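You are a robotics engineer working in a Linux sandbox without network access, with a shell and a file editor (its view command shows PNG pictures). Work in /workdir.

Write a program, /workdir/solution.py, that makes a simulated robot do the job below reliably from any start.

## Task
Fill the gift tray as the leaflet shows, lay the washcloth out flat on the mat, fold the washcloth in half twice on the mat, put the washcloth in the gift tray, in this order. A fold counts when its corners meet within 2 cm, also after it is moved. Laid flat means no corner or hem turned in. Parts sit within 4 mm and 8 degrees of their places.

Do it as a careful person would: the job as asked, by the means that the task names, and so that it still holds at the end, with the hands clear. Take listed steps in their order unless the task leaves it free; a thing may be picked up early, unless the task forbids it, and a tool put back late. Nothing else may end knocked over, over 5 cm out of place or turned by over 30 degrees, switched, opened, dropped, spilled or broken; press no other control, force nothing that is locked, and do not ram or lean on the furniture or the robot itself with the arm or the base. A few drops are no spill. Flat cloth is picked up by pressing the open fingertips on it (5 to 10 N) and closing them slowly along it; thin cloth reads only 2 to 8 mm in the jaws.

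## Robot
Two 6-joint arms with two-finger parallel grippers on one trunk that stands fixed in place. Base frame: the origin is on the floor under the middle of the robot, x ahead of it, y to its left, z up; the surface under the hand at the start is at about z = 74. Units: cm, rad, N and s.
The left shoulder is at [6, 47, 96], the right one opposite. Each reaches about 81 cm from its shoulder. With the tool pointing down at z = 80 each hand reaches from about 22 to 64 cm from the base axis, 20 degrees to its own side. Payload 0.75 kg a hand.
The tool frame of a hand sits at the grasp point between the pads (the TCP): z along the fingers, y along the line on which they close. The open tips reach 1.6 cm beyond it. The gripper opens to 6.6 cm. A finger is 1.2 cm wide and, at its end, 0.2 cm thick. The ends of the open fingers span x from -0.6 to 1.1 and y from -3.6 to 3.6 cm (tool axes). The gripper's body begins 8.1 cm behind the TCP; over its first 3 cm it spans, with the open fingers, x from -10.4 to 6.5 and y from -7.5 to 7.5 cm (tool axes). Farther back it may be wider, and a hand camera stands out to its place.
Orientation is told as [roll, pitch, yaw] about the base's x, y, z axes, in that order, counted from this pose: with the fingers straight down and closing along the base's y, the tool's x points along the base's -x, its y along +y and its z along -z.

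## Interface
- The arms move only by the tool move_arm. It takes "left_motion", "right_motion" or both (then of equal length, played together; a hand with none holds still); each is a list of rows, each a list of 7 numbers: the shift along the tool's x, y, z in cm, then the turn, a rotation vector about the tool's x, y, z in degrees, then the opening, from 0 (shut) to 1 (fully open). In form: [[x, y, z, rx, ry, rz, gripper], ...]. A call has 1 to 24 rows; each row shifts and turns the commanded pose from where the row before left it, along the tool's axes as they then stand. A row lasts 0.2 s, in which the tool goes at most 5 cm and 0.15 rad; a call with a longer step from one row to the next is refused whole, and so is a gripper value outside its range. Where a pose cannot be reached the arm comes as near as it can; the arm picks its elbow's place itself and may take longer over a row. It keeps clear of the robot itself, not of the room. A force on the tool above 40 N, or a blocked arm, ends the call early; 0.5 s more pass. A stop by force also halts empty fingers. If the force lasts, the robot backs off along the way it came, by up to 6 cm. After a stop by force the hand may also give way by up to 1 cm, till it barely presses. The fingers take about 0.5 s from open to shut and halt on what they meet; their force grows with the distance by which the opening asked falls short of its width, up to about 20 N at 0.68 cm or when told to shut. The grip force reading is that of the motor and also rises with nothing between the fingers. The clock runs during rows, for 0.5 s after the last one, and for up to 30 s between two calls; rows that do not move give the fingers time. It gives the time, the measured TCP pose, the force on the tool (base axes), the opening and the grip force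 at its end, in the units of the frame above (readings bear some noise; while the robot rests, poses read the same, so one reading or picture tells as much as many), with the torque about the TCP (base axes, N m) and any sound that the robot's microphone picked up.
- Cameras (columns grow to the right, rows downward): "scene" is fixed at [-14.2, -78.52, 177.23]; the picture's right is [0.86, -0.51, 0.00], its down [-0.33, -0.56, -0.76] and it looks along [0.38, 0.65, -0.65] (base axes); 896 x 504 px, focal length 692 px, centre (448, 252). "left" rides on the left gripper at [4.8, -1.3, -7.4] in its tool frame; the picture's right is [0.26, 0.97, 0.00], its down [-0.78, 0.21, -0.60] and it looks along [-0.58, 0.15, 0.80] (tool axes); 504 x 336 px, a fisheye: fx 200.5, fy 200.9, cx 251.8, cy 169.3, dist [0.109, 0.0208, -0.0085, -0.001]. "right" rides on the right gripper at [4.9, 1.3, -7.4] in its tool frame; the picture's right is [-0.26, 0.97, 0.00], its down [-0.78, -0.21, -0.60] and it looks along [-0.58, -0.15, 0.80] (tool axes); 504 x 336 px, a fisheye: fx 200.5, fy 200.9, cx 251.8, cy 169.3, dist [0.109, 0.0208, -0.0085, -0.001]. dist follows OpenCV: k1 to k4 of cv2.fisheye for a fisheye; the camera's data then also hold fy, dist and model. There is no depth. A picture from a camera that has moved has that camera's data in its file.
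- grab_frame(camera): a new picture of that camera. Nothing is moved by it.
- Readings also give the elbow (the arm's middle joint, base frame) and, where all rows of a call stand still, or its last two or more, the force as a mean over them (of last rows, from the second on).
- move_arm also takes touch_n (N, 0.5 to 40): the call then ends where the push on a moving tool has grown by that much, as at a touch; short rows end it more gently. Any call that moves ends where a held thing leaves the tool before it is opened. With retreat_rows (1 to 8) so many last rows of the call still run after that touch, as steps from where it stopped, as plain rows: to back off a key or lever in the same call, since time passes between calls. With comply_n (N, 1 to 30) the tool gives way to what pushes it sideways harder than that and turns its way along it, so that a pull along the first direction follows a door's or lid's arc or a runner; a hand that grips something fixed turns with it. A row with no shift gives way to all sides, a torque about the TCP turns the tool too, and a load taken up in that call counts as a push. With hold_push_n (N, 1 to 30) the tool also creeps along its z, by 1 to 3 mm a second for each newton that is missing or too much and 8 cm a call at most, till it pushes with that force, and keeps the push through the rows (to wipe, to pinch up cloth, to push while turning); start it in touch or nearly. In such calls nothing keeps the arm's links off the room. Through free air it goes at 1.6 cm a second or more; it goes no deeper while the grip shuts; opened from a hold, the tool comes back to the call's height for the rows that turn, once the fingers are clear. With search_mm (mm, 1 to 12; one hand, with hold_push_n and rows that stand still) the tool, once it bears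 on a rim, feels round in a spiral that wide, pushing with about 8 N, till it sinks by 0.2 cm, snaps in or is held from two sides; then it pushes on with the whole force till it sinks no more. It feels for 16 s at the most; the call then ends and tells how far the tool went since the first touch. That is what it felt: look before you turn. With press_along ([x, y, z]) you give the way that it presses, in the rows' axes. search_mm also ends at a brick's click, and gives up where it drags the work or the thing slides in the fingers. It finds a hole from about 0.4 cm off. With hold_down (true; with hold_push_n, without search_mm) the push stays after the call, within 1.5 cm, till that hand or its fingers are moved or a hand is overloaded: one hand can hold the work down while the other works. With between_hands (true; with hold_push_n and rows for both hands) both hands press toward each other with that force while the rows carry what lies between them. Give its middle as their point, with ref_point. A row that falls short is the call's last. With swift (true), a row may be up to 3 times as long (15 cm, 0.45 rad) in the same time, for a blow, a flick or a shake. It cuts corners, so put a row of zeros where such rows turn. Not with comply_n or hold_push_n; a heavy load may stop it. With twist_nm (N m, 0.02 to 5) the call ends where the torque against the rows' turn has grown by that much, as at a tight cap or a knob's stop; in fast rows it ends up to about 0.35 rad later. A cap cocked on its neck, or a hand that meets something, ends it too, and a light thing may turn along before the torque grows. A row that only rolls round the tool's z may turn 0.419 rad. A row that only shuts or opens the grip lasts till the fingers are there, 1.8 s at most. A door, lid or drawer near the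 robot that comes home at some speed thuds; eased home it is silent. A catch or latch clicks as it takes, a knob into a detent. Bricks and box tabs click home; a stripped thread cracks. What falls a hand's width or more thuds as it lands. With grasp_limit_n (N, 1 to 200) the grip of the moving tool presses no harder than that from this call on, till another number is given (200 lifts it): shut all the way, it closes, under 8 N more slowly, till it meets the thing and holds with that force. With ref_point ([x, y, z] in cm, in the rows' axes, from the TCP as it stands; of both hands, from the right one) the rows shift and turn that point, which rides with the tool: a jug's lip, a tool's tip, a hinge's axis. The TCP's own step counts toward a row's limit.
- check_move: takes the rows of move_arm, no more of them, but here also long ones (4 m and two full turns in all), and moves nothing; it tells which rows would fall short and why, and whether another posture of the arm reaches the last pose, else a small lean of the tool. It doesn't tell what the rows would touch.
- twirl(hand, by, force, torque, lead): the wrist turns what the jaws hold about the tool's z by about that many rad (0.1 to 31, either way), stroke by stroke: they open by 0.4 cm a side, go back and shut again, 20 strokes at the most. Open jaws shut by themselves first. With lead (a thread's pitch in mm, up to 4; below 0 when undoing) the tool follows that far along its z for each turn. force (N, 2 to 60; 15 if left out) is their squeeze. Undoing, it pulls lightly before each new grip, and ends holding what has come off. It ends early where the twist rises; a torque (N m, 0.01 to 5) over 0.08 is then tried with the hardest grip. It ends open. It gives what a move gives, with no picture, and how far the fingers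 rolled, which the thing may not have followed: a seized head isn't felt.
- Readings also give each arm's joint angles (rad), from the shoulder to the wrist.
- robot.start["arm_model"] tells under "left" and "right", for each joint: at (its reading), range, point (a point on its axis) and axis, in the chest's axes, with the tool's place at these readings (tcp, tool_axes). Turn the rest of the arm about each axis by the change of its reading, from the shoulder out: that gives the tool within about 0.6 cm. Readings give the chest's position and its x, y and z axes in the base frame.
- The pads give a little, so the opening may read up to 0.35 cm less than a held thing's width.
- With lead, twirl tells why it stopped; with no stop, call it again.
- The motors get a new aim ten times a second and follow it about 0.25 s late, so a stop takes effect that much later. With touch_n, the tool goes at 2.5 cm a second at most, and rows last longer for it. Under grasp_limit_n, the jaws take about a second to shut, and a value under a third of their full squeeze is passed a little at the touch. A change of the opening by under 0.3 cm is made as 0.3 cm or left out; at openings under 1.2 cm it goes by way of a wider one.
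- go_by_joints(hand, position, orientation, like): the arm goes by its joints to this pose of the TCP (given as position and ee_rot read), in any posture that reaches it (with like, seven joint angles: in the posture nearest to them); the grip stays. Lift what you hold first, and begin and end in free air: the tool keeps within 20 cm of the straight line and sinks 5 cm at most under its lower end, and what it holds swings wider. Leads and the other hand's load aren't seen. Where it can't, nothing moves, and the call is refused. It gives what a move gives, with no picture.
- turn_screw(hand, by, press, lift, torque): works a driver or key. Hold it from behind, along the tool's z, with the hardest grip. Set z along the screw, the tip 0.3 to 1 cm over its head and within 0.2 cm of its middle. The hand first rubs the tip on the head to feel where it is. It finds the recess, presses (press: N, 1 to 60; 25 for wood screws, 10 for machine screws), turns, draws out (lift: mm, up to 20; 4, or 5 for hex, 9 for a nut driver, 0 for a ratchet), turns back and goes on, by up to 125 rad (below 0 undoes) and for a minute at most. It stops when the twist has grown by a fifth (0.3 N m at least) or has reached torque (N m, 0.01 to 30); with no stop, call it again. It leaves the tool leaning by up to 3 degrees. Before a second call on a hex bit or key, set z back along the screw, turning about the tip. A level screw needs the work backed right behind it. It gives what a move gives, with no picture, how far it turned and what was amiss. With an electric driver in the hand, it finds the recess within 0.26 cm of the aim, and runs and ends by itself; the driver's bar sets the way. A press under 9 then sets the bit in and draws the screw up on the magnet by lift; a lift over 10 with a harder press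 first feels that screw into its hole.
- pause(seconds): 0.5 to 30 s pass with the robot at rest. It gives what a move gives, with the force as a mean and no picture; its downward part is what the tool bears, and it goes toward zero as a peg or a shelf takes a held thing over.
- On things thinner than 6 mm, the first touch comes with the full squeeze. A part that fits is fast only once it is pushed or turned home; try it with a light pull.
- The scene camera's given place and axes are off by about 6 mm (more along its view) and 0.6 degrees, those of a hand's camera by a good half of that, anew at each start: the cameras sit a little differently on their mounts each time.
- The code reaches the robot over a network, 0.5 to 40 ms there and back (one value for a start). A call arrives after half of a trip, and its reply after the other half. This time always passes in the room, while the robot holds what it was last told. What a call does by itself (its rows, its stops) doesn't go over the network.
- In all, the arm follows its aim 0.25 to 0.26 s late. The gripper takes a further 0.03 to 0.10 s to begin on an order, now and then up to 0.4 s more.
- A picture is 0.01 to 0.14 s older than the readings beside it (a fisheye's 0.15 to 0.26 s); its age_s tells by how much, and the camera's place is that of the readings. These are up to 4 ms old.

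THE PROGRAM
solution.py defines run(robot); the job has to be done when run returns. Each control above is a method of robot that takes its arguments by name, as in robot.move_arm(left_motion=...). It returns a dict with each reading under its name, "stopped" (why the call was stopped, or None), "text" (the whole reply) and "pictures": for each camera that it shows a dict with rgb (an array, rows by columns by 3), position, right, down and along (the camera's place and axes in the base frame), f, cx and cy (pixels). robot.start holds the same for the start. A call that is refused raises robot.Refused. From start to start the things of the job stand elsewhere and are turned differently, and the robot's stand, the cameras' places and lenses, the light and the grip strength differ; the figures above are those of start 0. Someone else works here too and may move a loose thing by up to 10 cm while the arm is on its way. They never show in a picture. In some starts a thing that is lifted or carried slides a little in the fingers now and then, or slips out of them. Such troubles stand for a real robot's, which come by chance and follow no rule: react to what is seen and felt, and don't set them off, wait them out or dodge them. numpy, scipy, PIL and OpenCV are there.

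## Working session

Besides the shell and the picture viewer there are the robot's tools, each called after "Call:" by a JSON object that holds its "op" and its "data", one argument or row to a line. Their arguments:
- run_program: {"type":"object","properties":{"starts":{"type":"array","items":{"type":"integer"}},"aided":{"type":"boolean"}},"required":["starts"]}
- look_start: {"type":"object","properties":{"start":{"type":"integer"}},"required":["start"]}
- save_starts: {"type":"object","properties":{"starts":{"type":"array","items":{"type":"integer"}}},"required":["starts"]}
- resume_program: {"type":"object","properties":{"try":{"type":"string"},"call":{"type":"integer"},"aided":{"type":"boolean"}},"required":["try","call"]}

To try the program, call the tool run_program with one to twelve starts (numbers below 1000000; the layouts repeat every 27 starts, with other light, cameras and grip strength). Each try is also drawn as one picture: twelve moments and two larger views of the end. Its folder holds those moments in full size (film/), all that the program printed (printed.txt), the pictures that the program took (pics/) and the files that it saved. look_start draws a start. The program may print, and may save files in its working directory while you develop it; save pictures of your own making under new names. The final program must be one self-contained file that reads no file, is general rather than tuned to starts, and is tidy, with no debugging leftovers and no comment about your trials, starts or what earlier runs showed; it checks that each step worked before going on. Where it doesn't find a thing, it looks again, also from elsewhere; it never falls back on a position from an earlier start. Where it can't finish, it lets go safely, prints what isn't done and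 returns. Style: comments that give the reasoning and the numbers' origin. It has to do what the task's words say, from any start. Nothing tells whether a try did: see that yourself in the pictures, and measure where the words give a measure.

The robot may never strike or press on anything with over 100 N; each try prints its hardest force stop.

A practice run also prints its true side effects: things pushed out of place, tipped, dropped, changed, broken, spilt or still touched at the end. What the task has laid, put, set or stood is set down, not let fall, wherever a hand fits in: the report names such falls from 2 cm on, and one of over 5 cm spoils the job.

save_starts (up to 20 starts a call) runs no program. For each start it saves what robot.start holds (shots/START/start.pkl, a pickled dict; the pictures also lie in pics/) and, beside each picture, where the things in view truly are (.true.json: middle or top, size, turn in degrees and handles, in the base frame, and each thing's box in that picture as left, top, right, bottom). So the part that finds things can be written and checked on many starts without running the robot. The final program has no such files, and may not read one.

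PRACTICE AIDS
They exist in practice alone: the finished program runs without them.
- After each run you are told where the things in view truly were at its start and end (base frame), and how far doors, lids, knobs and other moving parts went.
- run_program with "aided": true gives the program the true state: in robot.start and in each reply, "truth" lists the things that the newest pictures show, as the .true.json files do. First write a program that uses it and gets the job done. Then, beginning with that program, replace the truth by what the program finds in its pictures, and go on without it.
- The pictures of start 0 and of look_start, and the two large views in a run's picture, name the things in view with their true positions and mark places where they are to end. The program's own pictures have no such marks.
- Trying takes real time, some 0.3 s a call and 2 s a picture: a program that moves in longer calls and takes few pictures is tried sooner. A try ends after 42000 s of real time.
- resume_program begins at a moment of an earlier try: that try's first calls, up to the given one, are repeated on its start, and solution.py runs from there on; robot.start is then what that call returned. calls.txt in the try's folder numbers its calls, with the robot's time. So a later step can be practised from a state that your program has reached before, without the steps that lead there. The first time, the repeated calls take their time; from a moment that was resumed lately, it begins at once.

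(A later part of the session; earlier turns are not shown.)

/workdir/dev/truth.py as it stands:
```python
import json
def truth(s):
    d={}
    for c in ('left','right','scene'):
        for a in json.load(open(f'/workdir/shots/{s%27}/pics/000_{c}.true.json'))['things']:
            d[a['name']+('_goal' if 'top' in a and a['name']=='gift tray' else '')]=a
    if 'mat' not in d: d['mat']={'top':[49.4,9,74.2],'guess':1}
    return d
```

```bash
cd /workdir && cat src/a_core.py
```

```text
import copy
import itertools

import cv2
import numpy as np
from scipy.ndimage import gaussian_filter1d, minimum_filter1d
from scipy.optimize import least_squares
from scipy.spatial.distance import cdist

TABLE = 74.0      # height of the table top; all heights are calibrated to it
TIP = 1.6         # the fingertips reach this far beyond the TCP
TIPS = np.array([0.4, 0.0, TIP])   # the middle between their ends, in the tool frame
FULL_OPEN = 6.6   # widest opening of the jaws
AHEAD, UP = np.array([1.0, 0.0, 0.0]), np.array([0.0, 0.0, 1.0])
DOWN_AXES = np.diag([-1.0, 1.0, -1.0])   # tool axes at roll = pitch = yaw = 0


class Trouble(Exception):
    """A step did not work; the text says which."""


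class Lost(Trouble):
    """A move, a grasp or a placing failed in a way that is worth another try."""


# ---------------------------------------------------------------------------
# Poses (4 x 4 matrices, cm; angles named yaw or tilt are in degrees)
# ---------------------------------------------------------------------------

def rot(vector):
    return cv2.Rodrigues(np.array(vector, float))[0]


def rotvec(R):
    axis = np.array([R[2, 1] - R[1, 2], R[0, 2] - R[2, 0], R[1, 0] - R[0, 1]]) / 2
    sin, cos = np.linalg.norm(axis), (np.trace(R) - 1) / 2
    if cos < -0.9:
        return cv2.Rodrigues(np.ascontiguousarray(R))[0].ravel()
    return axis * (np.arctan2(sin, cos) / sin if sin > 1e-12 else 1.0)


def pose(position=(0, 0, 0), R=None):
    M = np.eye(4)
    M[:3, 3] = position
    if R is not None:
        M[:3, :3] = R
    return M


def spin(yaw):
    return rot(UP * np.radians(yaw))


def upright(x, y, z, yaw):
    return pose((x, y, z), spin(yaw))


def yaw_of(M):
    return bearing(M[:2, 0])


def bearing(v):
    return np.degrees(np.arctan2(v[1], v[0]))


def heading(yaw):
    return spin(yaw)[:, 0]


def wrap(angle, period=360.0):
    return (angle + period / 2) % period - period / 2


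def unit(v):
    return v / np.maximum(np.linalg.norm(v, axis=-1, keepdims=True), 1e-9)


def norm(v):
    return np.linalg.norm(v, axis=-1)


def inv(M):
    return pose(-M[:3, :3].T @ M[:3, 3], M[:3, :3].T)


def apply(M, points):
    return np.asarray(points, float) @ M[:3, :3].T + M[:3, 3]


def from_six(v):
    return pose(v[:3], rot(v[3:]))


def to_six(M):
    return np.r_[M[:3, 3], rotvec(M[:3, :3])]


def shifted(M, by):
    return pose(M[:3, 3] + by, M[:3, :3])


def raised(M, height):
    return shifted(M, UP * height)


def orthonormal(R):
    u, _, vt = np.linalg.svd(R)
    return u @ vt


def camera_pose(picture):
    axes = np.c_[picture["right"], picture["down"], picture["along"]]
    return pose(picture["position"], orthonormal(axes))


# ---------------------------------------------------------------------------
# Arms
# ---------------------------------------------------------------------------

JOINTS = [0, 1, 3, 4, 5, 6]   # the third of the seven readings is a dummy
HAND_LENGTH = 20.0            # wrist centre to TCP, from the arm model
WRIST_REACH = 59.3            # upper arm 30.6 + forearm 30, less a bend of the elbow
ELBOW_LIMIT = 2.47            # the arm silently stays short of bends over about 2.53 rad
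# Friction and gravity leave each joint this far from its aim (rad) after a move
# up (1) or down (-1) its range. They are first values; each arm refines them.
JOINT_LAG = {1: (-0.006, 0.002, 0.0, -0.005, -0.004, -0.008), -1: (0.006, 0.022, 0.02, 0.005, 0.006, 0.008)}
# The robot keeps these corners of the hand (fingers, rail, camera, back; tool
# axes) off its base plate. They and the limits come from check_move's answers.
HAND_CORNERS = np.array([[x, side * y, z] for side in (1, -1) for x, y, z in (
    (1.5, 3.6, 1.6), (2.2, 4.9, -1.0), (-1.6, 4.9, -1.0), (3.3, 7.4, -4.2), (-3.4, 7.4, -4.2), (6.6, 1.5, -6.4),
    (-9.8, 2.0, -9.5))])
PLATE_FRONT, PLATE_TOP = 18.7, 84.5


class Arm:
    """Kinematics and state of one arm.

    The readings come from the motors and are off by constant joint offsets.
    `nominal` maps joints to the pose that the robot reports and is commanded
    in; `true` maps them to where the hand really is, once calibrated.
    """

    def __init__(self, name, start):
        model = start["arm_model"][name]
        chest = np.array(start["chest position"])
        self.name = name
        self.side = 1 if name == "left" else -1
        self.rest = np.array(model["at"])[JOINTS]
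        self.range = np.array(model["range"])[JOINTS]
        self.points = np.array(model["point"])[JOINTS] + chest
        self.axes = unit(np.array(model["axis"])[JOINTS])
        self.home = pose(model["tcp"] + chest, orthonormal(np.array(model["tool_axes"]).T))
        self.shoulder = self.points[1]
        self.errors = np.zeros(18)   # joint offsets, camera mount, arm base
        self.lag = {way: np.array(lag) for way, lag in JOINT_LAG.items()}
        self.opening, self.view = 1.0, None
        self.read(start)
        self.lose_aim()
        self.mounts = [to_six(inv(self.nominal(self.q)) @ camera_pose(start["pictures"][name]))]

    def read(self, reply):
        roll, pitch, yaw = reply[self.name + "_ee_rot"]
        R = rot([0, 0, yaw]) @ rot([0, pitch, 0]) @ rot([roll, 0, 0]) @ DOWN_AXES
        # The pose is told to 0.1 mm, the joints only to 1 mrad: refine them.
        joints = np.array(reply[self.name + "_joint angles"])[JOINTS]
        self.q = self.invert(pose(reply[self.name + "_position"], R), joints)
        self.force = np.array(reply[self.name + "_contact_force"])
        self.width = reply[self.name + "_gripper_width"]
        self.squeeze = reply[self.name + "_gripper_force"]

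    def chain(self, q):
        """Tool pose and its Jacobian by the product of the joints' turns."""
        M, axes, points = np.eye(4), [], []
        for axis, point, angle in zip(self.axes, self.points, q - self.rest):
            axes.append(M[:3, :3] @ axis)
            points.append(apply(M, point))
            R = rot(axis * angle)
            M = M @ pose(point - R @ point, R)
        M = M @ self.home
        return M, np.vstack([np.cross(axes, M[:3, 3] - np.array(points)).T, np.array(axes).T])

    def nominal(self, q):
        return self.chain(q)[0]

    def invert(self, target, q):
        """Damped Newton steps from q to the joints of a nominal pose."""
        scale = np.r_[1, 1, 1, [HAND_LENGTH] * 3]
        for _ in range(40):
            M, J = self.chain(q)
            miss = scale * np.r_[target[:3, 3] - M[:3, 3], rotvec(target[:3, :3] @ M[:3, :3].T)]
            if np.abs(miss).max() < 1e-3:
                break
            J = J * scale[:, None]
            step = np.linalg.solve(J.T @ J + 0.05 * np.eye(6), J.T @ miss)
            q = q + step / max(1.0, np.abs(step).max() / 0.4)
        return q

    def base(self, errors):
        return pose(self.shoulder) @ from_six(errors[12:]) @ pose(-self.shoulder)

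    def true(self, q, errors=None):
        errors = self.errors if errors is None else errors
        return self.base(errors) @ self.nominal(q + errors[:6])

    def mount(self, errors=None):
        """True pose of the camera in the tool frame."""
        errors = self.errors if errors is None else errors
        return from_six(errors[6:12]) @ self.told_mount()

    def told_mount(self):
        return from_six(np.mean(self.mounts, axis=0))

    @property
    def tool(self):
        return self.true(self.q)

    pose = tool

    def solve(self, target, reach=WRIST_REACH):
        """Joints (elbow up, wrist unflipped) for a true pose, or None."""
        target = inv(self.base(self.errors)) @ target
        wrist = target[:3, 3] - HAND_LENGTH * target[:3, 2] - self.shoulder
        if norm(wrist) > reach:
            return None
        azimuth = np.radians(bearing(wrist))
        q = np.array([azimuth * self.axes[0, 2], 0.3, 1.4, 0.0, 1.2, 0.0])
        sideways = self.nominal(q)[:3, :2].T @ target[:3, 0]
        q[5] = np.arctan2(sideways[1], sideways[0]) * np.sign(self.axes[5] @ self.home[:3, 2])
        q = self.invert(target, q)
        if norm(to_six(inv(self.nominal(q)) @ target)) > 0.02:
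            return None
        q = q - self.errors[:6]
        q[5] = wrap(q[5], 2 * np.pi)
        inside = (q > self.range[:, 0] + 0.05) & (q < self.range[:, 1] - 0.05)
        # A nearly straight wrist would make the forearm spin: keep it bent.
        return q if inside.all() and q[4] > 0.15 and abs(q[3]) < 1.4 else None

    def meets_plate(self, M):
        x, y, z = apply(M, HAND_CORNERS).T
        # The arms' own feet stand on the plate and are taller.
        wall = np.where(np.abs(np.abs(y) - abs(self.shoulder[1])) < 12, PLATE_TOP + 6, PLATE_TOP)
        return ((x < PLATE_FRONT) & (z < wall)).any()

    def can(self, *poses):
        """Whether the arm reaches all these poses with some room to spare."""
        for M in poses:
            q = None if self.meets_plate(M) else self.solve(M, WRIST_REACH - 0.5)
            if q is None or q[2] > ELBOW_LIMIT:
                return False
        return True

    def azimuth(self, point):
        return bearing(np.asarray(point)[:2] - self.shoulder[:2])

    def hand(self, point, yaw, tilt=0.0, lean=None, held=(0, 0, 0)):
        """Tool pose with its point `held` at a place: fingers down and the camera
        looking along yaw, then tilted so that the fingers point toward the
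        direction lean (away from the shoulder, if none is given)."""
        lean = self.azimuth(point) if lean is None else lean
        R = rot(np.radians(tilt) * heading(lean - 90)) @ spin(yaw) @ DOWN_AXES
        return pose(np.array(point) - R @ held, R)

    def leaning(self, M, held=(0, 0, 0)):
        """A pose, tilted about a point of the tool as far as the arm needs to reach it."""
        point = apply(M, held)
        for tilt in np.radians(np.arange(0, 70, 2)):
            R = rot(tilt * heading(self.azimuth(point) - 90)) @ M[:3, :3]
            if norm(point - R @ held - HAND_LENGTH * R[:, 2] - self.shoulder) < WRIST_REACH - 1.5:
                break
        return pose(point - R @ held, R)

    def reaching(self, point, yaw, tilt=0.0, held=(0, 0, 0)):
        return self.leaning(self.hand(point, yaw, tilt, None, held), held)

    def viewing(self, point, distance, yaw, tilt=0.0, ahead=8.0):
        """A pose from which the camera sees a point so many degrees ahead of the
        fingers' direction. The fingers leave -8 to 18 degrees free."""
        for more in range(int(tilt), 75, 3):
            M = self.hand(point, yaw, more)
            sight = rot([0, -np.radians(ahead), 0])[:, 2]
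            M[:3, 3] = point - M[:3, :3] @ (distance * sight + self.mount()[:3, 3])
            if self.can(M):
                return M
        return None

    def lose_aim(self):
        """Rows count from the robot's aim, which is unknown at first and after a
        stop or a push. The next long free move shows it again."""
        self.aim, self.lost_aim = self.q - (self.lag[1] + self.lag[-1]) / 2, True

    def aim_for(self, q, q_from):
        """The aim that friction turns into the joints q, coming from q_from."""
        ways = [q - q_from > 0.002, q - q_from < -0.002]
        return q - np.select(ways, [self.lag[1], self.lag[-1]], self.q - self.aim)

    def learn(self, turned):
        """After a free move, joints that slid show their lag, or else the aim."""
        slid = np.abs(turned) > 0.03
        surplus = (self.q - self.aim - np.where(turned > 0, self.lag[1], self.lag[-1])) * slid
        if self.lost_aim or np.abs(surplus).max() > 0.04:
            self.aim, self.lost_aim = self.aim + surplus, slid.sum() < 5
        else:
            for way in self.lag:
                self.lag[way] += 0.25 * surplus * (np.sign(turned) == way)


def eased(count):
    """Shares of a path after each of so many rows, slower at both ends."""
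    middle = np.arange(count) + 0.5
    steps = np.minimum(1.0, np.minimum(middle, count - middle) / 1.5)
    return np.cumsum(steps) / steps.sum()


class Body:
    """Both arms: motion, grip and pictures."""

    def __init__(self, robot):
        self.robot = robot
        self.left, self.right = self.arms = [Arm(name, robot.start) for name in ("left", "right")]
        self.moved = False
        self.table_colour = {}

    def call(self, control, **arguments):
        try:
            reply = getattr(self.robot, control)(**arguments)
        except self.robot.Refused as refusal:
            raise Trouble(f"{control} was refused: {refusal}") from None
        for arm in self.arms:
            arm.read(reply)
        self.moved = control != "pause"
        return reply

    def pause(self, seconds=0.5):
        self.call("pause", seconds=seconds)

    @staticmethod
    def line(arm, start, end, count):
        """Rows for a straight way of the TCP. The orientation follows the
        joints, so that the wrist turns the way that its range allows."""
        first, last = arm.nominal(start), arm.nominal(end)
        rows, before = [], first
        for share in eased(count):
            M = arm.nominal(start + share * (end - start))
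            M[:3, 3] = first[:3, 3] + share * (last[:3, 3] - first[:3, 3])
            rows.append(to_six(inv(before) @ M))
            before = M
        return np.array(rows)

    def play(self, aims, speed=20.0, openings=None, **options):
        """Runs the arms together through their lists of aims; False if stopped."""
        rows = {arm: [] for arm in aims}
        for leg in range(len(next(iter(aims.values())))):
            for count in itertools.count(1):
                lines = [self.line(arm, ([arm.aim] + way)[leg], way[leg], count) for arm, way in aims.items()]
                steps = np.vstack(lines)
                # A row lasts 0.2 s and may turn by 0.15 rad.
                if norm(steps[:, :3]).max() <= speed * 0.2 and norm(steps[:, 3:]).max() <= 0.145:
                    break
            for arm, steps in zip(aims, lines):
                rows[arm].extend(steps)
        for arm, way in aims.items():
            if openings and arm in openings:
                arm.opening = float(np.clip(openings[arm] / FULL_OPEN, 0, 1))
            rows[arm] = [[*map(float, row[:3]), *map(float, np.degrees(row[3:])), arm.opening]
                         for row in rows[arm]]
            arm.aim = way[-1]
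        for first in range(0, len(rows[arm]), 24):
            motions = {arm.name + "_motion": rows[arm][first:first + 24] for arm in aims}
            reply = self.call("move_arm", **motions, **options)
            if reply["stopped"] or "out of reach" in reply["text"]:
                for arm in aims:
                    arm.lose_aim()
                return False
        return True

    def move_both(self, paths, speed=20.0, openings=None, free=True, **options):
        """Moves hands through lists of true poses; False if stopped on the way.
        `free` says that nothing but a light load acts on the hands at the end."""
        aims, last_start = {}, {}
        for arm, path in paths.items():
            joints = [arm.solve(M, WRIST_REACH + 0.7) for M in path]
            if any(q is None for q in joints):
                raise Lost(f"the {arm.name} hand cannot reach {path[-1][:3, 3].round()}")
            aims[arm] = [arm.aim_for(q, before) for q, before in zip(joints, [arm.q] + joints)]
            last_start[arm] = ([arm.q] + joints)[-2]
        arrived = self.play(aims, speed, openings, **options)
        if arrived and free:
            for arm in paths:
                arm.learn(arm.q - last_start[arm])
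        return arrived

    def move(self, arm, *path, speed=20.0, opening=None, **options):
        return self.move_both({arm: path}, speed, None if opening is None else {arm: opening}, **options)

    def creep(self, arm, target, point=(0, 0, 0), within=0.12, tries=3):
        """Corrects a pose in free air till a point of the tool is where the target
        has it. Every move scatters by about 1 mm, so less is a matter of luck."""
        def miss():
            return norm((apply(arm.tool, point) - apply(target, point)) * (1, 1, 0.5))

        for _ in range(tries):
            if miss() < within:
                break
            self.move(arm, target, speed=5.0)
        return miss()

    def push(self, arm, force, rows, opening=None, **options):
        """Presses straight down with a force for so many rows; then, if an
        opening is given, the jaws go to it while the push lasts."""
        motion = [[0.0] * 6 + [arm.opening]] * rows
        if opening is not None:
            arm.opening = opening / FULL_OPEN
            motion += [[0.0] * 6 + [arm.opening]] * 2
        reply = self.call("move_arm", **{arm.name + "_motion": motion}, hold_push_n=force,
                          press_along=(-arm.tool[2, :3]).tolist(), **options)
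        arm.lose_aim()
        return reply

    def grip(self, arms, opening, limit=200):
        """Sets the jaws of one or two hands; the second row lets them settle."""
        arms = arms if isinstance(arms, (list, tuple)) else [arms]
        for arm in arms:
            arm.opening = float(np.clip(opening / FULL_OPEN, 0, 1))
        motions = {arm.name + "_motion": [[0.0] * 6 + [arm.opening]] * 2 for arm in arms}
        self.call("move_arm", **motions, grasp_limit_n=limit)

    def look(self, arm):
        """A picture from a hand, with the calibrated pose of its camera."""
        if self.moved:
            self.pause()   # pictures are 0.26 s old, and the arm trails by as much
        picture = self.robot.grab_frame(camera=arm.name)["pictures"][arm.name]
        told = camera_pose(picture)
        if len(arm.mounts) < 6:
            arm.mounts.append(to_six(inv(arm.nominal(arm.q)) @ told))
        arm.q = arm.invert(told @ inv(arm.told_mount()), arm.q)
        view = View(picture, arm.tool @ arm.mount(), arm)
        if arm.name not in self.table_colour:
            self.table_colour[arm.name] = view.find_table_colour()
        view.balance(self.table_colour[arm.name])
        arm.view = view
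        return view
```

```bash
cd /workdir && cat dev/t_mock14.py; cat dev/mock_all.sh; cat dev/build.sh; dev/build.sh dev/e14.py; (time timeout 500 python3 dev/t_mock7b.py) 2>&1 | tail -40
```

```text
"""Kinematic mock of the cloth loop: reach problems and exceptions."""
import sys,os,time; sys.path.insert(0,'/workdir/dev'); sys.path.insert(0,'/workdir'); os.chdir('/tmp')
import solution as S, numpy as np, traceback, cv2
from mock import Mock
Real=S.Outline
class Fake(Real):
    def __init__(s,poly):
        P=np.c_[poly,np.full(len(poly),74.45)]; P=np.r_[P,P[:1]]; L=np.r_[0,np.cumsum(S.norm(np.diff(P,axis=0)))]; m=np.arange(0,L[-1],S.CELL)
        s.points=S.gaussian_filter1d(np.array([np.interp(m,L,a) for a in P.T]).T,1.2,axis=0,mode='wrap'); s.real=np.ones(len(m),bool); s.middle=s.points.mean(0); s.area=cv2.contourArea(np.float32(poly))
def rect(c,a,b,yaw=0): return S.apply(S.upright(c[0],c[1],74.45,yaw),S.rectangle(0,0,a,b,0))
_rep=S.report; FO=S.fold_once
args=sys.argv[1:]
S.Layers.sift=lambda s:None
for n in [int(a) for a in args] or S.ORDER:
    m=Mock(S,n); S.LOG=S.Logged(m); S.G=np.eye(4); p=S.Worker(S.LOG); p.mat=S.upright(*S.LOG.truth['mat']['top'],0); S.LIMIT={False:330,True:4300}
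    for a in p.arms: a.lag={1:np.zeros(6),-1:np.zeros(6)}; a.lose_aim()
    T=p.things; T[S.TRAY].settle(S.tpose('tray'),None); 'card rest' in S.LOG.truth and T[S.REST].settle(S.tpose('card rest'),None)
    sh=p.tray_shift(); T[S.TRAY].settle(S.shifted(T[S.TRAY].pose,sh),None); T[S.INSERT].settle(S.tpose('insert'),None)
    if n in S.FULL:
        T[S.INSERT].settle(T[S.TRAY].pose@S.BAY,T[S.TRAY])
        for g in S.GIFTS+(S.CARD,): T[g].settle(T[S.INSERT].pose@S.SEATS[g],T[S.INSERT])
    m.held={'left':1.0,'right':1.0}; ev=[f'mat {p.mat[0,3]:.0f},{p.mat[1,3]:.0f}']; t0=time.process_time()
    def look(a): a.view=S.View(m.start['pictures'][a.name],a.tool@a.mount(),a); a.view.balance(np.array([150.,180,150])); return a.view
    p.look=look; p.still_there=lambda *a:True
    def refit(thing,view): ev.append(f'ins{len(S.visible_edges(thing.shape,thing.pose,view,p.known(thing)))}'); return True
    ts=p.tray_stayed; p.tray_stayed=lambda v:(ts(v),True)[1]; S.audit=lambda *a:None
    st=dict(size=(29.7,29.7,9),at=None,C=np.zeros((4,3)))
    def poly():
        a,b,y=st['size']; return rect(p.cloth_at if st['at'] is None else st['at'],a,b,y)
    def outline(views,area,*a):
        o=Fake(poly()[:,:2])
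        if len(views)==1 and a: o.real=(views[0].at(views[0].clear,o.points)>0.99)
        return o
    S.Outline=outline
    def truth():
        P=poly(); a,b,_=st['size']; side=p.folding_arm().side
        if a<20<b: C=np.zeros((4,3)); N,F=(P[np.argmax(P[:,:2]@(-1,s))] for s in(side,-side)); C[p.order]=[N,F,F+(1.4,0,0),N-(1.3,0,0)]; return C,0.5
        if b<20: return p.open_corners[0].point+np.random.normal(0,0.3,(4,3)) if p.open_corners else P,0.25
        return P,1.0
    S.cloth_truth=truth
    S.LOG.truth['washcloth']=dict(corners=[[0,0,0]]*4,centre=[0,0,0]); m.tr[:]=[a for a in m.tr if a['name']!='washcloth']
    def report(tag,**k):
        if tag in('pressed','down','cshut','claid'): ev.append(f"{tag}:{k['lean']}{np.round(k['tip'][:2]).tolist()}")
        if tag=='lay' and k['phase']=='end': ev.append(k['var']+':'+','.join(str(round(np.degrees(np.arctan2(M[0,2],-M[2,2])))) for M in k['tools'].values()))
        if 0 and not(len(S.FULL)>9 and k['stage']<2 and len(k['sights'])==3): ev.append(f"I{k['stage']}"+str([tuple(int(round(v*14/e[2])) for v in e[:2]) for e,r in k["sights"] if e[:2].sum()>3])+str(len(k["sights"])).replace(' ',''))
        if tag=='released': st['size']=(15.3,15.3,0)
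        if tag=='cdone' and n in S.FULL: st['size']=(15.3,15.3,S.yaw_of(T[S.TRAY].pose))
        return _rep(tag,**k)
    S.report=report
    sp=p.span; p.span=lambda:min(sp(),26.6); mb=p.move_both
    def move_both(paths,*a,**k):
        for arm,path in paths.items():
            for M in path:
                if p.clashes(M,S.hand_solids(3,0.1),p.obstacles()): ev.append(f'CLASH{arm.name[0]}{M[:3,3].round()}')
                if arm.meets_plate(M): ev.append(f'PLATE{arm.name[0]}{M[:3,3].round()}')
                if S.apply(M,S.HAND_CORNERS[S.HAND_CORNERS[:,2]<-2])[:,2].min()<74.8: ev.append('LOW')
        r=mb(paths,*a,**k)
        if p.hands_meet({}) and abs(p.left.tool[2,3]-p.right.tool[2,3])<20: ev.append(f'MEET{p.left.tool[:3,3].round()}{p.right.tool[:3,3].round()}')
        return r
    p.move_both=move_both
    def after(name,size):
        f=getattr(p,name)
        def g(*a,**k):
            st['at']=poly().mean(0); r=f(*a,**k); st['size']=size or st['size']; st['at']=None; ev.append(name.split('_')[-1]); return r
        setattr(p,name,g)
    fo=FO
    def fold_once(*a):
        st['at']=poly().mean(0); fo(*a); st['size']=(15.3,29.8,0); st['at']=None; ev.append('once')
    S.fold_once=fold_once; after('slide',(29.7,29.7,1)); after('lay_from_one',(14,33,60)); after('lay_from_two',(29.7,29.7,8))
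    if len(S.FULL)>9:
        def unfold(): raise S.TimeUp()
        p.unfold=unfold
    p.cloth_at=p.cloth_centre()+(1.5,0,0); st['size']=(29.7,29.7,1)
    try: S.cloth_main(p,n)
    except S.TimeUp: pass
    except Exception: ev.append(traceback.format_exc()[-700:])
    print(n,' '.join(ev).replace('.0',''),'t',round(m.t),'cpu',round(time.process_time()-t0),[e[1]['text'] for e in S.LOG.log if e[0]=='note' and e[1].get('text','')[:4] in('LOST','cann','shor','CHOS')],flush=True)
#!/bin/bash
cd /workdir; timeout 560 python3 dev/$1 all 0 1 2 3 4 5 6 7 8 9 10 11 12 13 > /tmp/m1.txt 2>&1 &
timeout 560 python3 dev/$1 all 14 15 16 17 18 19 20 21 22 23 24 25 26 > /tmp/m2.txt 2>&1; wait; cat /tmp/m1.txt /tmp/m2.txt
#!/bin/bash
cd /workdir; cat src/[a-y]_*.py dev/log.py dev/xc.py "$@" > solution.py; python3 -c "import ast;ast.parse(open('solution.py').read())" && python3 -m pyflakes solution.py 2>/dev/null | head
0 shift [ 0. -6.] r:tray l:card r >30,0,-108 push 23.1>31.6 l:insert/0.6 >42,0,-87 r:insert/0.6 (-5,10h) r:card (-0,-4) r:soap (0,10) r:candle (-5,-4) r:bottle (0,4) r:lip ba (0,4) l:card r >32,41,-108 t 206 cpu 11 []
1 shift [ 2. -5.] r:tray l:insert >30,0,-89 r:insert (5,-4) l:card r >30,0,-63 r:card (0,-4) r:soap (-0,10) r:candle (0,4) r:bottle (5,4) r:lip ba (5,4) l:card r >38,22,-63 t 195 cpu 5 []
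2 shift [0. 0.] push 23.2>30.2 l:insert >30,0,91 r:insert (0,-4) l:card r >30,0,-93 r:card/0.4 (0,4) r:soap (0,10) r:candle (0,4) r:bottle (5,4) r:lip ba (5,4) l:card r >39,42,-93 t 195 cpu 6 []
3 shift [  1. -11.] r:tray l:card r >30,0,-125 push 25.4>27.4 l:insert/0.6 >42,0,-87 r:insert/0.6 (-5,10h) r:card (-0,-4) r:soap (0,10) r:candle (-5,-4) r:bottle (0,4) r:lip ba (0,4) l:card r >35,34,-125 t 210 cpu 10 []
4 shift [-8. -2.] r:tray l:insert >34,0,-84 r:insert (5,-4) l:card r >34,0,-57 r:card (-0,-4) r:soap (0,10) r:candle (-5,-4) r:bottle (-0,4) r:lip ba (0,4) l:card r >44,38,-57 t 201 cpu 6 []
5 shift [  0. -14.] r:tray l:insert >30,0,-87 r:insert (5,-4) l:card r >30,0,-63 r:card (0,-4) r:soap (-0,-4) r:candle (0,-4) r:bottle (5,4) r:lip ba (5,4) l:card r >34,40,-63 t 203 cpu 5 []
6 shift [ 7. -7.] r:tray l:insert >30,0,-64 r:insert (0,-4) l:card l:card r >30,0,-70 r:card (0,4) r:soap (0,-4) r:candle (0,4) r:bottle (5,4) r:lip ba (5,4) l:card r >27,30,-100 push 27.3>21.9 t 210 cpu 5 []
7 shift [  0. -15.] r:tray l:card r >34,0,-81 push 24.0>27.5 l:insert/1.6 >30,-12,-54 r:insert (0,-4) r:card (0,4) r:soap (0,-4) r:candle (0,4) r:bottle (5,4) r:lip ba (5,4) l:card r >36,16,-111 t 198 cpu 11 []
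8 shift [  0. -17.] r:tray l:insert >30,0,118 r:insert (0,-4) l:card r >30,0,-120 r:card/0.6 (-0,-4) r:soap (-0,-4) r:candle (0,4) r:bottle (5,4) r:lip ba (0,-4) l:card r >32,29,-120 t 193 cpu 6 []
9 shift [  0. -15.] r:tray l:insert >30,0,105 r:insert (5,-4) l:card r >30,0,-110 r:card (0,-4) r:soap (0,-4) r:candle (-5,-4) r:bottle (0,4) r:lip ba (0,4) l:card r >38,29,-110 t 196 cpu 6 []
10 shift [  0. -10.] r:tray l:card r >30,0,-78 push 25.6>27.1 l:insert/1.7 >42,-4,93 r:insert (-0,-4) r:card (0,4) r:soap (0,10) r:candle (-0,4) r:bottle (5,4) r:lip ba (5,4) l:card r >36,34,-78 t 212 cpu 11 []
11 shift [ 11. -17.] r:tray l:card r >30,0,-74 push 22.9>27.4 l:insert/0.6 >42,0,-62 r:insert/0.7 (-0,-4) r:card (0,4) r:soap (0,-4) r:candle (0,4) r:bottle (5,4) r:lip ba (5,4) l:card r >36,22,-104 t 201 cpu 9 []
12 shift [-8. -8.] r:tray l:insert >34,0,-79 r:insert (5,-4) l:card r >34,0,-118 r:card (0,-4) r:soap (0,4h) r:candle (-5,-4) r:bottle (-0,4) r:lip ba (-0,4) l:card r >48,24,-118 t 199 cpu 6 []
13 shift [-5.  0.] r:tray l:insert/1.1 >30,0,-86 r:insert (5,-4) l:card r >30,0,-118 r:card (0,-4) r:soap (-0,10) r:candle (0,4) r:bottle (5,4) r:lip ba (5,4) l:card r >46,46,-118 t 202 cpu 6 []
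14 shift [  0. -12.] r:tray l:insert >30,0,78 r:insert (0,-4) l:card r/0.6 >30,0,-71 r:card (0,4) r:soap (0,10) r:candle (0,4) r:bottle (5,4) r:lip ba (5,4) l:card r >32,42,-71 push 31.9>29.5 t 204 cpu 6 []
15 shift [  0. -15.] r:tray push 24.6>29.1 l:insert >30,0,-90 r:insert (5,-4) l:card r >30,0,-85 r:card (0,-4) r:soap (0,10) r:candle (0,4) r:bottle (5,4) r:lip ba (5,4) l:card r >36,37,-85 t 208 cpu 5 []
16 missing ['card rest']
17 shift [  0. -13.] r:tray l:card r >30,0,-81 push 24.7>29.2 l:insert/0.6 >42,0,-98 r:insert/0.7 (-5,10h) r:card (0,-4) r:soap (0,10) r:candle (0,4) r:bottle (5,4) r:lip ba (5,4) l:card r >34,35,-81 t 203 cpu 9 []
18 shift [10. -3.] r:tray l:card r >30,0,-62 push 24.6>29.0 l:insert/0.7 >42,0,69 r:insert/0.8 (-5,-4) r:card (0,-4) r:soap (0,-4) r:candle (-5,-4) r:bottle (0,4) r:lip ba (0,-4) l:card r >38,42,-62 t 209 cpu 11 []
19 shift [  3. -11.] r:tray l:card r >30,-4,-101 push 24.8>27.3 l:insert/3.2 >46,-8,-28 r:insert (5,-4) r:card (0,-4) r:soap (0,10) r:candle (-5,-4) r:bottle (0,4) r:lip ba (0,4) l:card r >39,16,-101 t 215 cpu 15 []
20 shift [0. 0.] l:card r >30,0,-100 push 23.4>27.4 l:insert/0.6 >42,0,-97 r:insert/0.6 (-5,10h) r:card (0,-4) r:soap (0,-4) r:candle (-5,-4) r:bottle (0,-4) r:lip ba (0,-4) l:card r >33,27,-100 t 191 cpu 6 []
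21 shift [0. 0.] l:insert >30,0,88 r:insert (-0,-4) l:card r >30,0,-61 r:card (-0,4) r:soap (0,-4) r:candle (0,4) r:bottle (5,4) r:lip ba (5,4) l:card r >34,34,-61 t 178 cpu 4 []
22 shift [ 0. -3.] r:tray l:card r >30,0,-99 push 24.1>27.6 l:insert/0.7 >38,-4,-98 r:insert (5,-4) r:card (-0,-4) r:soap (0,10) r:candle (-5,-4) r:bottle (0,4) r:lip ba (0,4) l:card r >38,30,-99 t 210 cpu 6 []
23 shift [ 0. -6.] r:tray l:insert >30,0,89 r:insert (0,-4) l:card r/2.1 >30,0,5 r:card (0,4) r:soap (0,-4) r:candle (-5,-4) r:bottle (0,4) r:lip ba (5,4) l:card r >31,52,-55 push 31.5>27.8 t 221 cpu 6 []
24 shift [-2. -1.] r:tray l:insert/3.6 >34,4,-85 r:insert (0,-4) l:card r >34,0,-83 r:card (0,4) r:soap (0,-4) r:candle (0,4) r:bottle (5,4) r:lip ba (5,4) l:card r >40,39,-83 t 198 cpu 9 []
25 shift [  5. -18.] r:tray l:card r >30,0,-79 push 25.2>27.7 l:insert >38,4,-83 r:insert/0.7 (-0,-4) r:card (0,-4) r:soap (0,10) r:candle (-5,-4) r:bottle (-0,4) r:lip ba (0,4) l:card r >38,29,-79 t 214 cpu 7 []
26 shift [ 3. -6.] r:tray l:insert >30,0,-89 r:insert (5,-4) l:card r >30,0,-105 r:card (0,-4) r:soap (0,-4) r:candle (-5,-4) r:bottle (0,4) r:lip ba (0,-4) l:card r >45,35,-105 t 196 cpu 5 []

real	3m18.323s
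user	3m16.790s
sys	0m0.500s
```

```bash
cd /workdir && cat dev/e13.py | sed -n 1,200p; cat dev/xc.py dev/log.py
```

```text
# ---- whole job with inspection, and nudge experiments ----
LIMIT = {False: 690, True: 880}
FULL = [12, 7, 4, 21, 23]; ORDER = [1, 10, 13, 26] + FULL
class TimeUp(Exception): pass
def cloth_truth():
    w = LOG.truth['washcloth']; return apply(G, w['own_corners']), w['lies_open']
def report(tag, **k):
    C, o = cloth_truth(); LOG.note('state', name=tag, C=C, open=o, B=apply(G, LOG.truth['washcloth']['corners']), centre=apply(G, LOG.truth['washcloth']['centre']), **k); return C
def gaps(C): return np.sort(cdist(C[:, :2], C[:, :2])[np.triu_indices(4, 1)]).round(2)
_see = Spreader.see_cloth
def see_cloth(self):
    if LOG.time > self.limit and not self.late: raise TimeUp()
    n = LOG.n; o = _see(self); LOG.note('outline', first=n, points=o.points, real=o.real, truth=cloth_truth()); report('seen'); return o
Spreader.see_cloth = see_cloth
Folder.late = False
def stage(self, tag, arm=None, **k):
    arm = arm or self.folding_arm(); report(tag, tip=tips_of(arm.tool), w=arm.width, F=arm.force, lean=round(lean_of(arm.tool)), **k)
Folder.stage = stage
_inspect = Folder.inspect
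def inspect(self, corner, offsets):
    n = LOG.n; _inspect(self, corner, offsets); report('inspect', first=n, stage=corner.stage, point=corner.point, axes=corner.axes, sights=self.layers.sights[corner.stage], order=self.order)
Folder.inspect = inspect
_judge = Folder.judge
def judge(self, least):
    _judge(self, least); report('judged', odds=self.layers.odds(), guess=[c.mean(0) for c in Layers.corners(self.layers.luck)], stages=list(self.layers.sights))
Folder.judge = judge
def press_shift(p, tag, plan, z, pinch, **k):
    """plan: arm -> (point, closing, shift)"""
    opening = 2.4 if pinch else 3.0; poses = {}
    for arm, (point, closing, shift) in plan.items():
        found = p.easiest_pinch(arm, np.r_[point[:2], MAT_TOP + 0.5], closing, opening)
        if found is None: say('no nudge pose'); return
        poses[arm] = raised(found[0], z - 0.5)
    def st(name): report('nudge', kind=tag, phase=name, z=z, pinch=pinch, order=p.order, tips={a.name: tips_of(a.tool) for a in plan}, F={a.name: a.force for a in plan}, w={a.name: a.width for a in plan}, shift={a.name: v[2] for a, v in plan.items()}, near=p.folding_arm().name, **k)
    p.go({a: [raised(M, 5.0 - z)] for a, M in poses.items()}, 20, openings={a: opening for a in plan}); st('before')
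    p.go({a: [raised(M, 1.3), M] for a, M in poses.items()}, 5, free=False); st('pressed')
    if pinch:
        p.grip(list(plan), 0); st('shut')
        p.go({a: [raised(M, 1.7), shifted(M, plan[a][2] + 1.7 * UP), shifted(M, plan[a][2] + 1.0 * UP)] for a, M in poses.items()}, 4, free=False); st('shifted')
        p.grip(list(plan), 2.4)
    else:
        p.go({a: [shifted(M, plan[a][2])] for a, M in poses.items()}, 2, free=False); st('shifted')
    p.go({a: [raised(a.tool, 5.0 - z)] for a in plan}, 8); st('done')
STRIP = [(2.5, 1.2, 0), (10, 0.6, 0), (2.5, 0.6, 0), (11, -0.1, 1), (4.0, 0.9, 0), (10, 0.1, 0), (2.5, 0.1, 0)]
def nudge_strip(p, count, first):
    far, near = p.open_corners; way, out = far.first, far.second; arm = p.folding_arm(); other = p.other(arm)
    p.rise(arm); p.rise(other); p.go({a: [p.carrying(a, c.at(-4, -8, 11), 0)] for a, c in ((arm, near), (other, far))})
    for k in range(count):
        C = cloth_truth()[0][p.order]; a, b = (C[3] - C[0]) @ out, (C[2] - C[1]) @ out
        goal = np.array([(1.05, -1.0), (0.2, -1.2), (1.0, 0.2), (1.9, -0.2)][(count - 1 - k) % 2 * (1 + (k + first) // 2 % 3)])
        miss = np.clip(goal - (a, b), -2, 2); miss = np.array([[26, 4], [4, 26]]) / 30 @ miss
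        c, z, pinch = STRIP[(first + k) % len(STRIP)]
        plan = {h: ((C[i] + C[j]) / 2 + s * 4 * way - (15.2 - c) * out, way, d * out) for h, i, j, s, d in ((arm, 0, 3, 1, miss[0]), (other, 1, 2, -1, miss[1]))}
        press_shift(p, 'strip', plan, z, pinch, c=c, way=way, out=out)
    for a in p.arms: p.rise(a)
PACKET = [(0, 2.3, 0), (1, 1.6, 0), (0, 1.5, 0), (1, 1.0, 0), (1, 0.4, 1)]
def nudge_packet(p, count, first):
    (corner,) = p.open_corners; way, out = corner.first, corner.second; arm = p.nearest(corner.at(-7, -7, 0))
    p.rise(p.other(arm)); p.travel(arm, p.carrying(arm, corner.at(-7, -7, 11), 0))
    for k in range(count):
        C = cloth_truth()[0][p.order]; c, z, pinch = PACKET[(first + k) % len(PACKET)]; mean = C.mean(0)
        if c == 0:
            d = (C[1] + C[2] - C[0] - C[3]) @ way / 2; plan = {arm: (mean - 12 * way - 7.5 * out, out, np.sign(d) * np.clip(abs(d), 0.8, 1.8) * way)}
        else:
            d = level(C[1:].mean(0) - C[0]); plan = {arm: (C[0] - 4 * way - 4 * out, out if abs(d @ way) > abs(d @ out) else way, unit(d) * np.clip(norm(d), 0.8, 1.8))}
        press_shift(p, 'packet', plan, z, pinch, c=c, way=way, out=out)
    p.rise(arm)
def carry_on_mat(p):
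    (corner,) = p.open_corners; arm = p.right; out = corner.second
    p.tray_lays = lambda corner, yaw: [(0, None, None, None)]
    try: yaw = p.take_packet(corner)
    finally: del p.tray_lays
    p.go({arm: p.packet_path(corner.at(*PACKET_GRIP, 0), out, yaw, PACKET_LAY)}, 10); p.stage('claid', arm)
    p.release([arm], 1.5 * out, 4.5); p.stage('cdone', arm); inside = p.in_tray; p.in_tray = lambda points: np.ndim(points) > 1 or inside(points)
    try: p.check_packet(IN_TRAY, corner.first, out, 0)
    finally: del p.in_tray
def cloth_main(p, lay):
    count = ORDER.index(lay) if lay in ORDER else lay; full = lay in FULL; p.limit = LIMIT[full]
    for turn in itertools.count():
        try:
            p.late = False
            if p.open_corners: say('UNFOLD'); p.unfold()
            corners = p.spread(); C = report('FLAT'); p.late = True
            # order: near lower (outer top), far lower (outer bottom), far upper, near upper
            side = p.folding_arm().side; p.order = [int(np.argmax(C[:, :2] @ v)) for v in ((1, side), (1, -side), (-1, -side), (-1, side))]
            if full and turn: return
            p.fold_once(corners); report('fold1'); p.check_strip(0)
            if not full or count % 2 == 0:
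                nudge_strip(p, 4 if full else 7, 2 * count + 3 * turn)
                if not full and turn == 0: continue
                p.check_strip(0)
            way, out = p.fold_again(); p.check_packet(ON_MAT, way, out, 0); LOG.grab_frame(camera='scene')
            if full:
                way, out = p.put_in_tray(); LOG.grab_frame(camera='scene'); p.check_packet(IN_TRAY, way, out, 0); audit(p, 'cloth')
            else:
                carry_on_mat(p); nudge_packet(p, 5, count + turn); p.measure((ON_MAT,), way, out, CLOTH_SIDE / 2)
        except Lost as e:
            say('LOST', e); p.put_down()
def main(robot):
    global G
    p = Worker(robot); p.mat, views = calibrate(p); lay = layout()
    LOG.note('cal', mat=p.mat, errors={a.name: a.errors for a in p.arms}, mounts={a.name: a.mounts for a in p.arms})
    G = p.mat @ inv(upright(*LOG.truth['mat']['top'], 0))
    p.take_stock(views); audit(p, 'stock')
    if lay in FULL: p.fill_tray(); audit(p, 'filled')
    else: p.persist(p.things[TRAY], p.clear_mat)
    p.cloth_at = p.cloth_points.mean(0); p.cloth_points = np.zeros((0, 3))
    try: cloth_main(p, lay)
    except TimeUp: pass
run = logged(main)
# ---- shared aided helpers ----
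LAYOUT = {(37.8,-21.3):0,(40.0,-38.2):1,(42.8,-43.3):2,(38.8,-28.6):3,(55.7,-30.6):4,(45.0,-24.3):5,(36.4,-34.5):6,(44.0,-43.5):7,(47.2,-35.2):8,(44.5,-37.8):9,(44.6,-36.6):10,(34.9,-35.0):11,(55.2,-41.1):12,(52.0,-37.7):13,(40.7,-28.6):14,(43.8,-26.4):15,(46.8,-44.6):16,(45.4,-29.7):17,(37.3,-45.2):18,(37.4,-45.6):19,(45.6,-44.9):20,(45.2,-51.8):21,(45.4,-45.3):22,(44.0,-23.1):23,(54.1,-34.1):24,(39.1,-32.8):25,(44.0,-46.5):26}
def layout():
    c = LOG.truth['gift tray']['centre'][:2]
    return LAYOUT[min(LAYOUT, key=lambda k: norm(np.array(k) - c))]
def near(yaw, to, period=180): return to + wrap(yaw - to, period)
def viewing(arm, point, distance, yaw, tilt=0.0, ahead=8.0):
    point = np.array(point, float)
    for t in range(int(tilt), 80, 3):
        M = arm.hand(point, yaw, t)
        d = M[:3, :3] @ np.array([-np.sin(np.radians(ahead)), 0, np.cos(np.radians(ahead))])
        M[:3, 3] = point - distance * d - M[:3, :3] @ arm.mount()[:3, 3]
        if arm.solve(M) is not None: return M
    raise Trouble('no view')
def start_aided(robot):
    global G, MAT
    b = Body(robot); MAT, views = calibrate(b)
    LOG.note('cal', mat=MAT, errors={a.name: a.errors for a in b.arms}, mounts={a.name: a.mounts for a in b.arms})
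    G = MAT @ inv(upright(*LOG.truth['mat']['top'], 0))
    return b
def scene(b, tag, show=True):
    if b.moved: b.pause()
    b.robot.grab_frame(camera='scene'); w = LOG.truth['washcloth']; LOG.note('scene', name=tag)
    C = apply(G, w['own_corners'])
    if show: say(tag, (C - MAT[:3, 3]).round(1).tolist(), w['lies_open'])
    return C
TN={'tray':'gift tray','insert':'wooden insert','candle':'lavender candle','bottle':'bath salts bottle','lip balm':'lip balm','soap':'honey soap','card':'gift card','card rest':'card rest'}
def tpose(name):
    a = LOG.truth[TN[name]]; return G @ upright(*a['centre'], a['yaw']) @ pose((0, 0, -a['size'][2] / 2))
def audit(p, tag):
    o = []
    for t in p.known():
        if TN[t.name] in LOG.truth:
            e = to_six(inv(tpose(t.name)) @ t.pose); o.append(f'{t.name[:6]} {e[0]:.2f},{e[1]:.2f},{e[2]:.2f},{np.degrees(e[5]):.0f}d')
    say('audit', tag, ' | '.join(o))
_refit = Bench.refit
def refit(self, thing, view, *a):
    ok = _refit(self, thing, view, *a)
    if TN[thing.name] in LOG.truth and LOG.truth[TN[thing.name]].get('tilt', 0) < 3:
        e = to_six(inv(tpose(thing.name)) @ thing.pose); say('   vs truth', e[:3], round(np.degrees(e[5]), 1))
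    return ok
Bench.refit = refit


# ---- development only: logging wrapper ----
import pickle, traceback, time
np.set_printoptions(precision=2, suppress=True, linewidth=200)
class Logged:
    def __init__(s, robot):
        s.r = robot; s.start = robot.start; s.Refused = robot.Refused; s.log = [('start', {}, robot.start)]
        s.truth = {a['name'] + ('_goal' if 'top' in a and a['name'] == 'gift tray' else ''): a for a in robot.start.get('truth') or []}
        s.time = 0; s.n = 0
    def __getattr__(s, name):
        f = getattr(s.r, name)
        def g(**k):
            r = f(**k); s.n += 1; s.log.append((name, k, r)); s.time = r.get('time', s.time)
            for a in r.get('truth') or []:
                s.truth[a['name'] + ('_goal' if 'top' in a and a['name'] == 'gift tray' else '')] = a
            if r.get('stopped'): s.note('say', text='STOP ' + str(r['stopped']))
            if 'out of reach' in r['text']: s.note('say', text='SHORT ' + str([l for l in r['text'].split(chr(10)) if 'out of reach' in l]))
            return r
        return g
    def note(s, tag, **k): s.log.append(('note', dict(tag=tag, n=s.n, time=s.time, **k), {}))
    def save(s): pickle.dump(s.log, open('log.pkl', 'wb'))
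LOG = None
_look = Body.look
def _logged_look(self, arm):
    v = _look(self, arm)
    LOG.note('view', arm=arm.name, q=v.q, errors=arm.errors.copy(), mounts=list(arm.mounts), width=arm.width, camera=v.camera, tool=v.tool, colour=self.table_colour[arm.name])
    return v
Body.look = _logged_look
def say(*a): LOG.note('say', text=' '.join(map(str, a)))
def logged(main):
    def run(robot):
        global LOG
        LOG = Logged(robot); t0 = time.time()
        try: main(LOG)
        except Exception as e: LOG.note('say', text=traceback.format_exc()); print('EXC', repr(e))
        finally:
            LOG.save(); print('sim', LOG.time, 'real', round(time.time() - t0), 'cpu', round(time.process_time()))
    return run
def TP(name):
    a = LOG.truth[name]; return upright(*a['centre'], a.get('yaw', 0))
```

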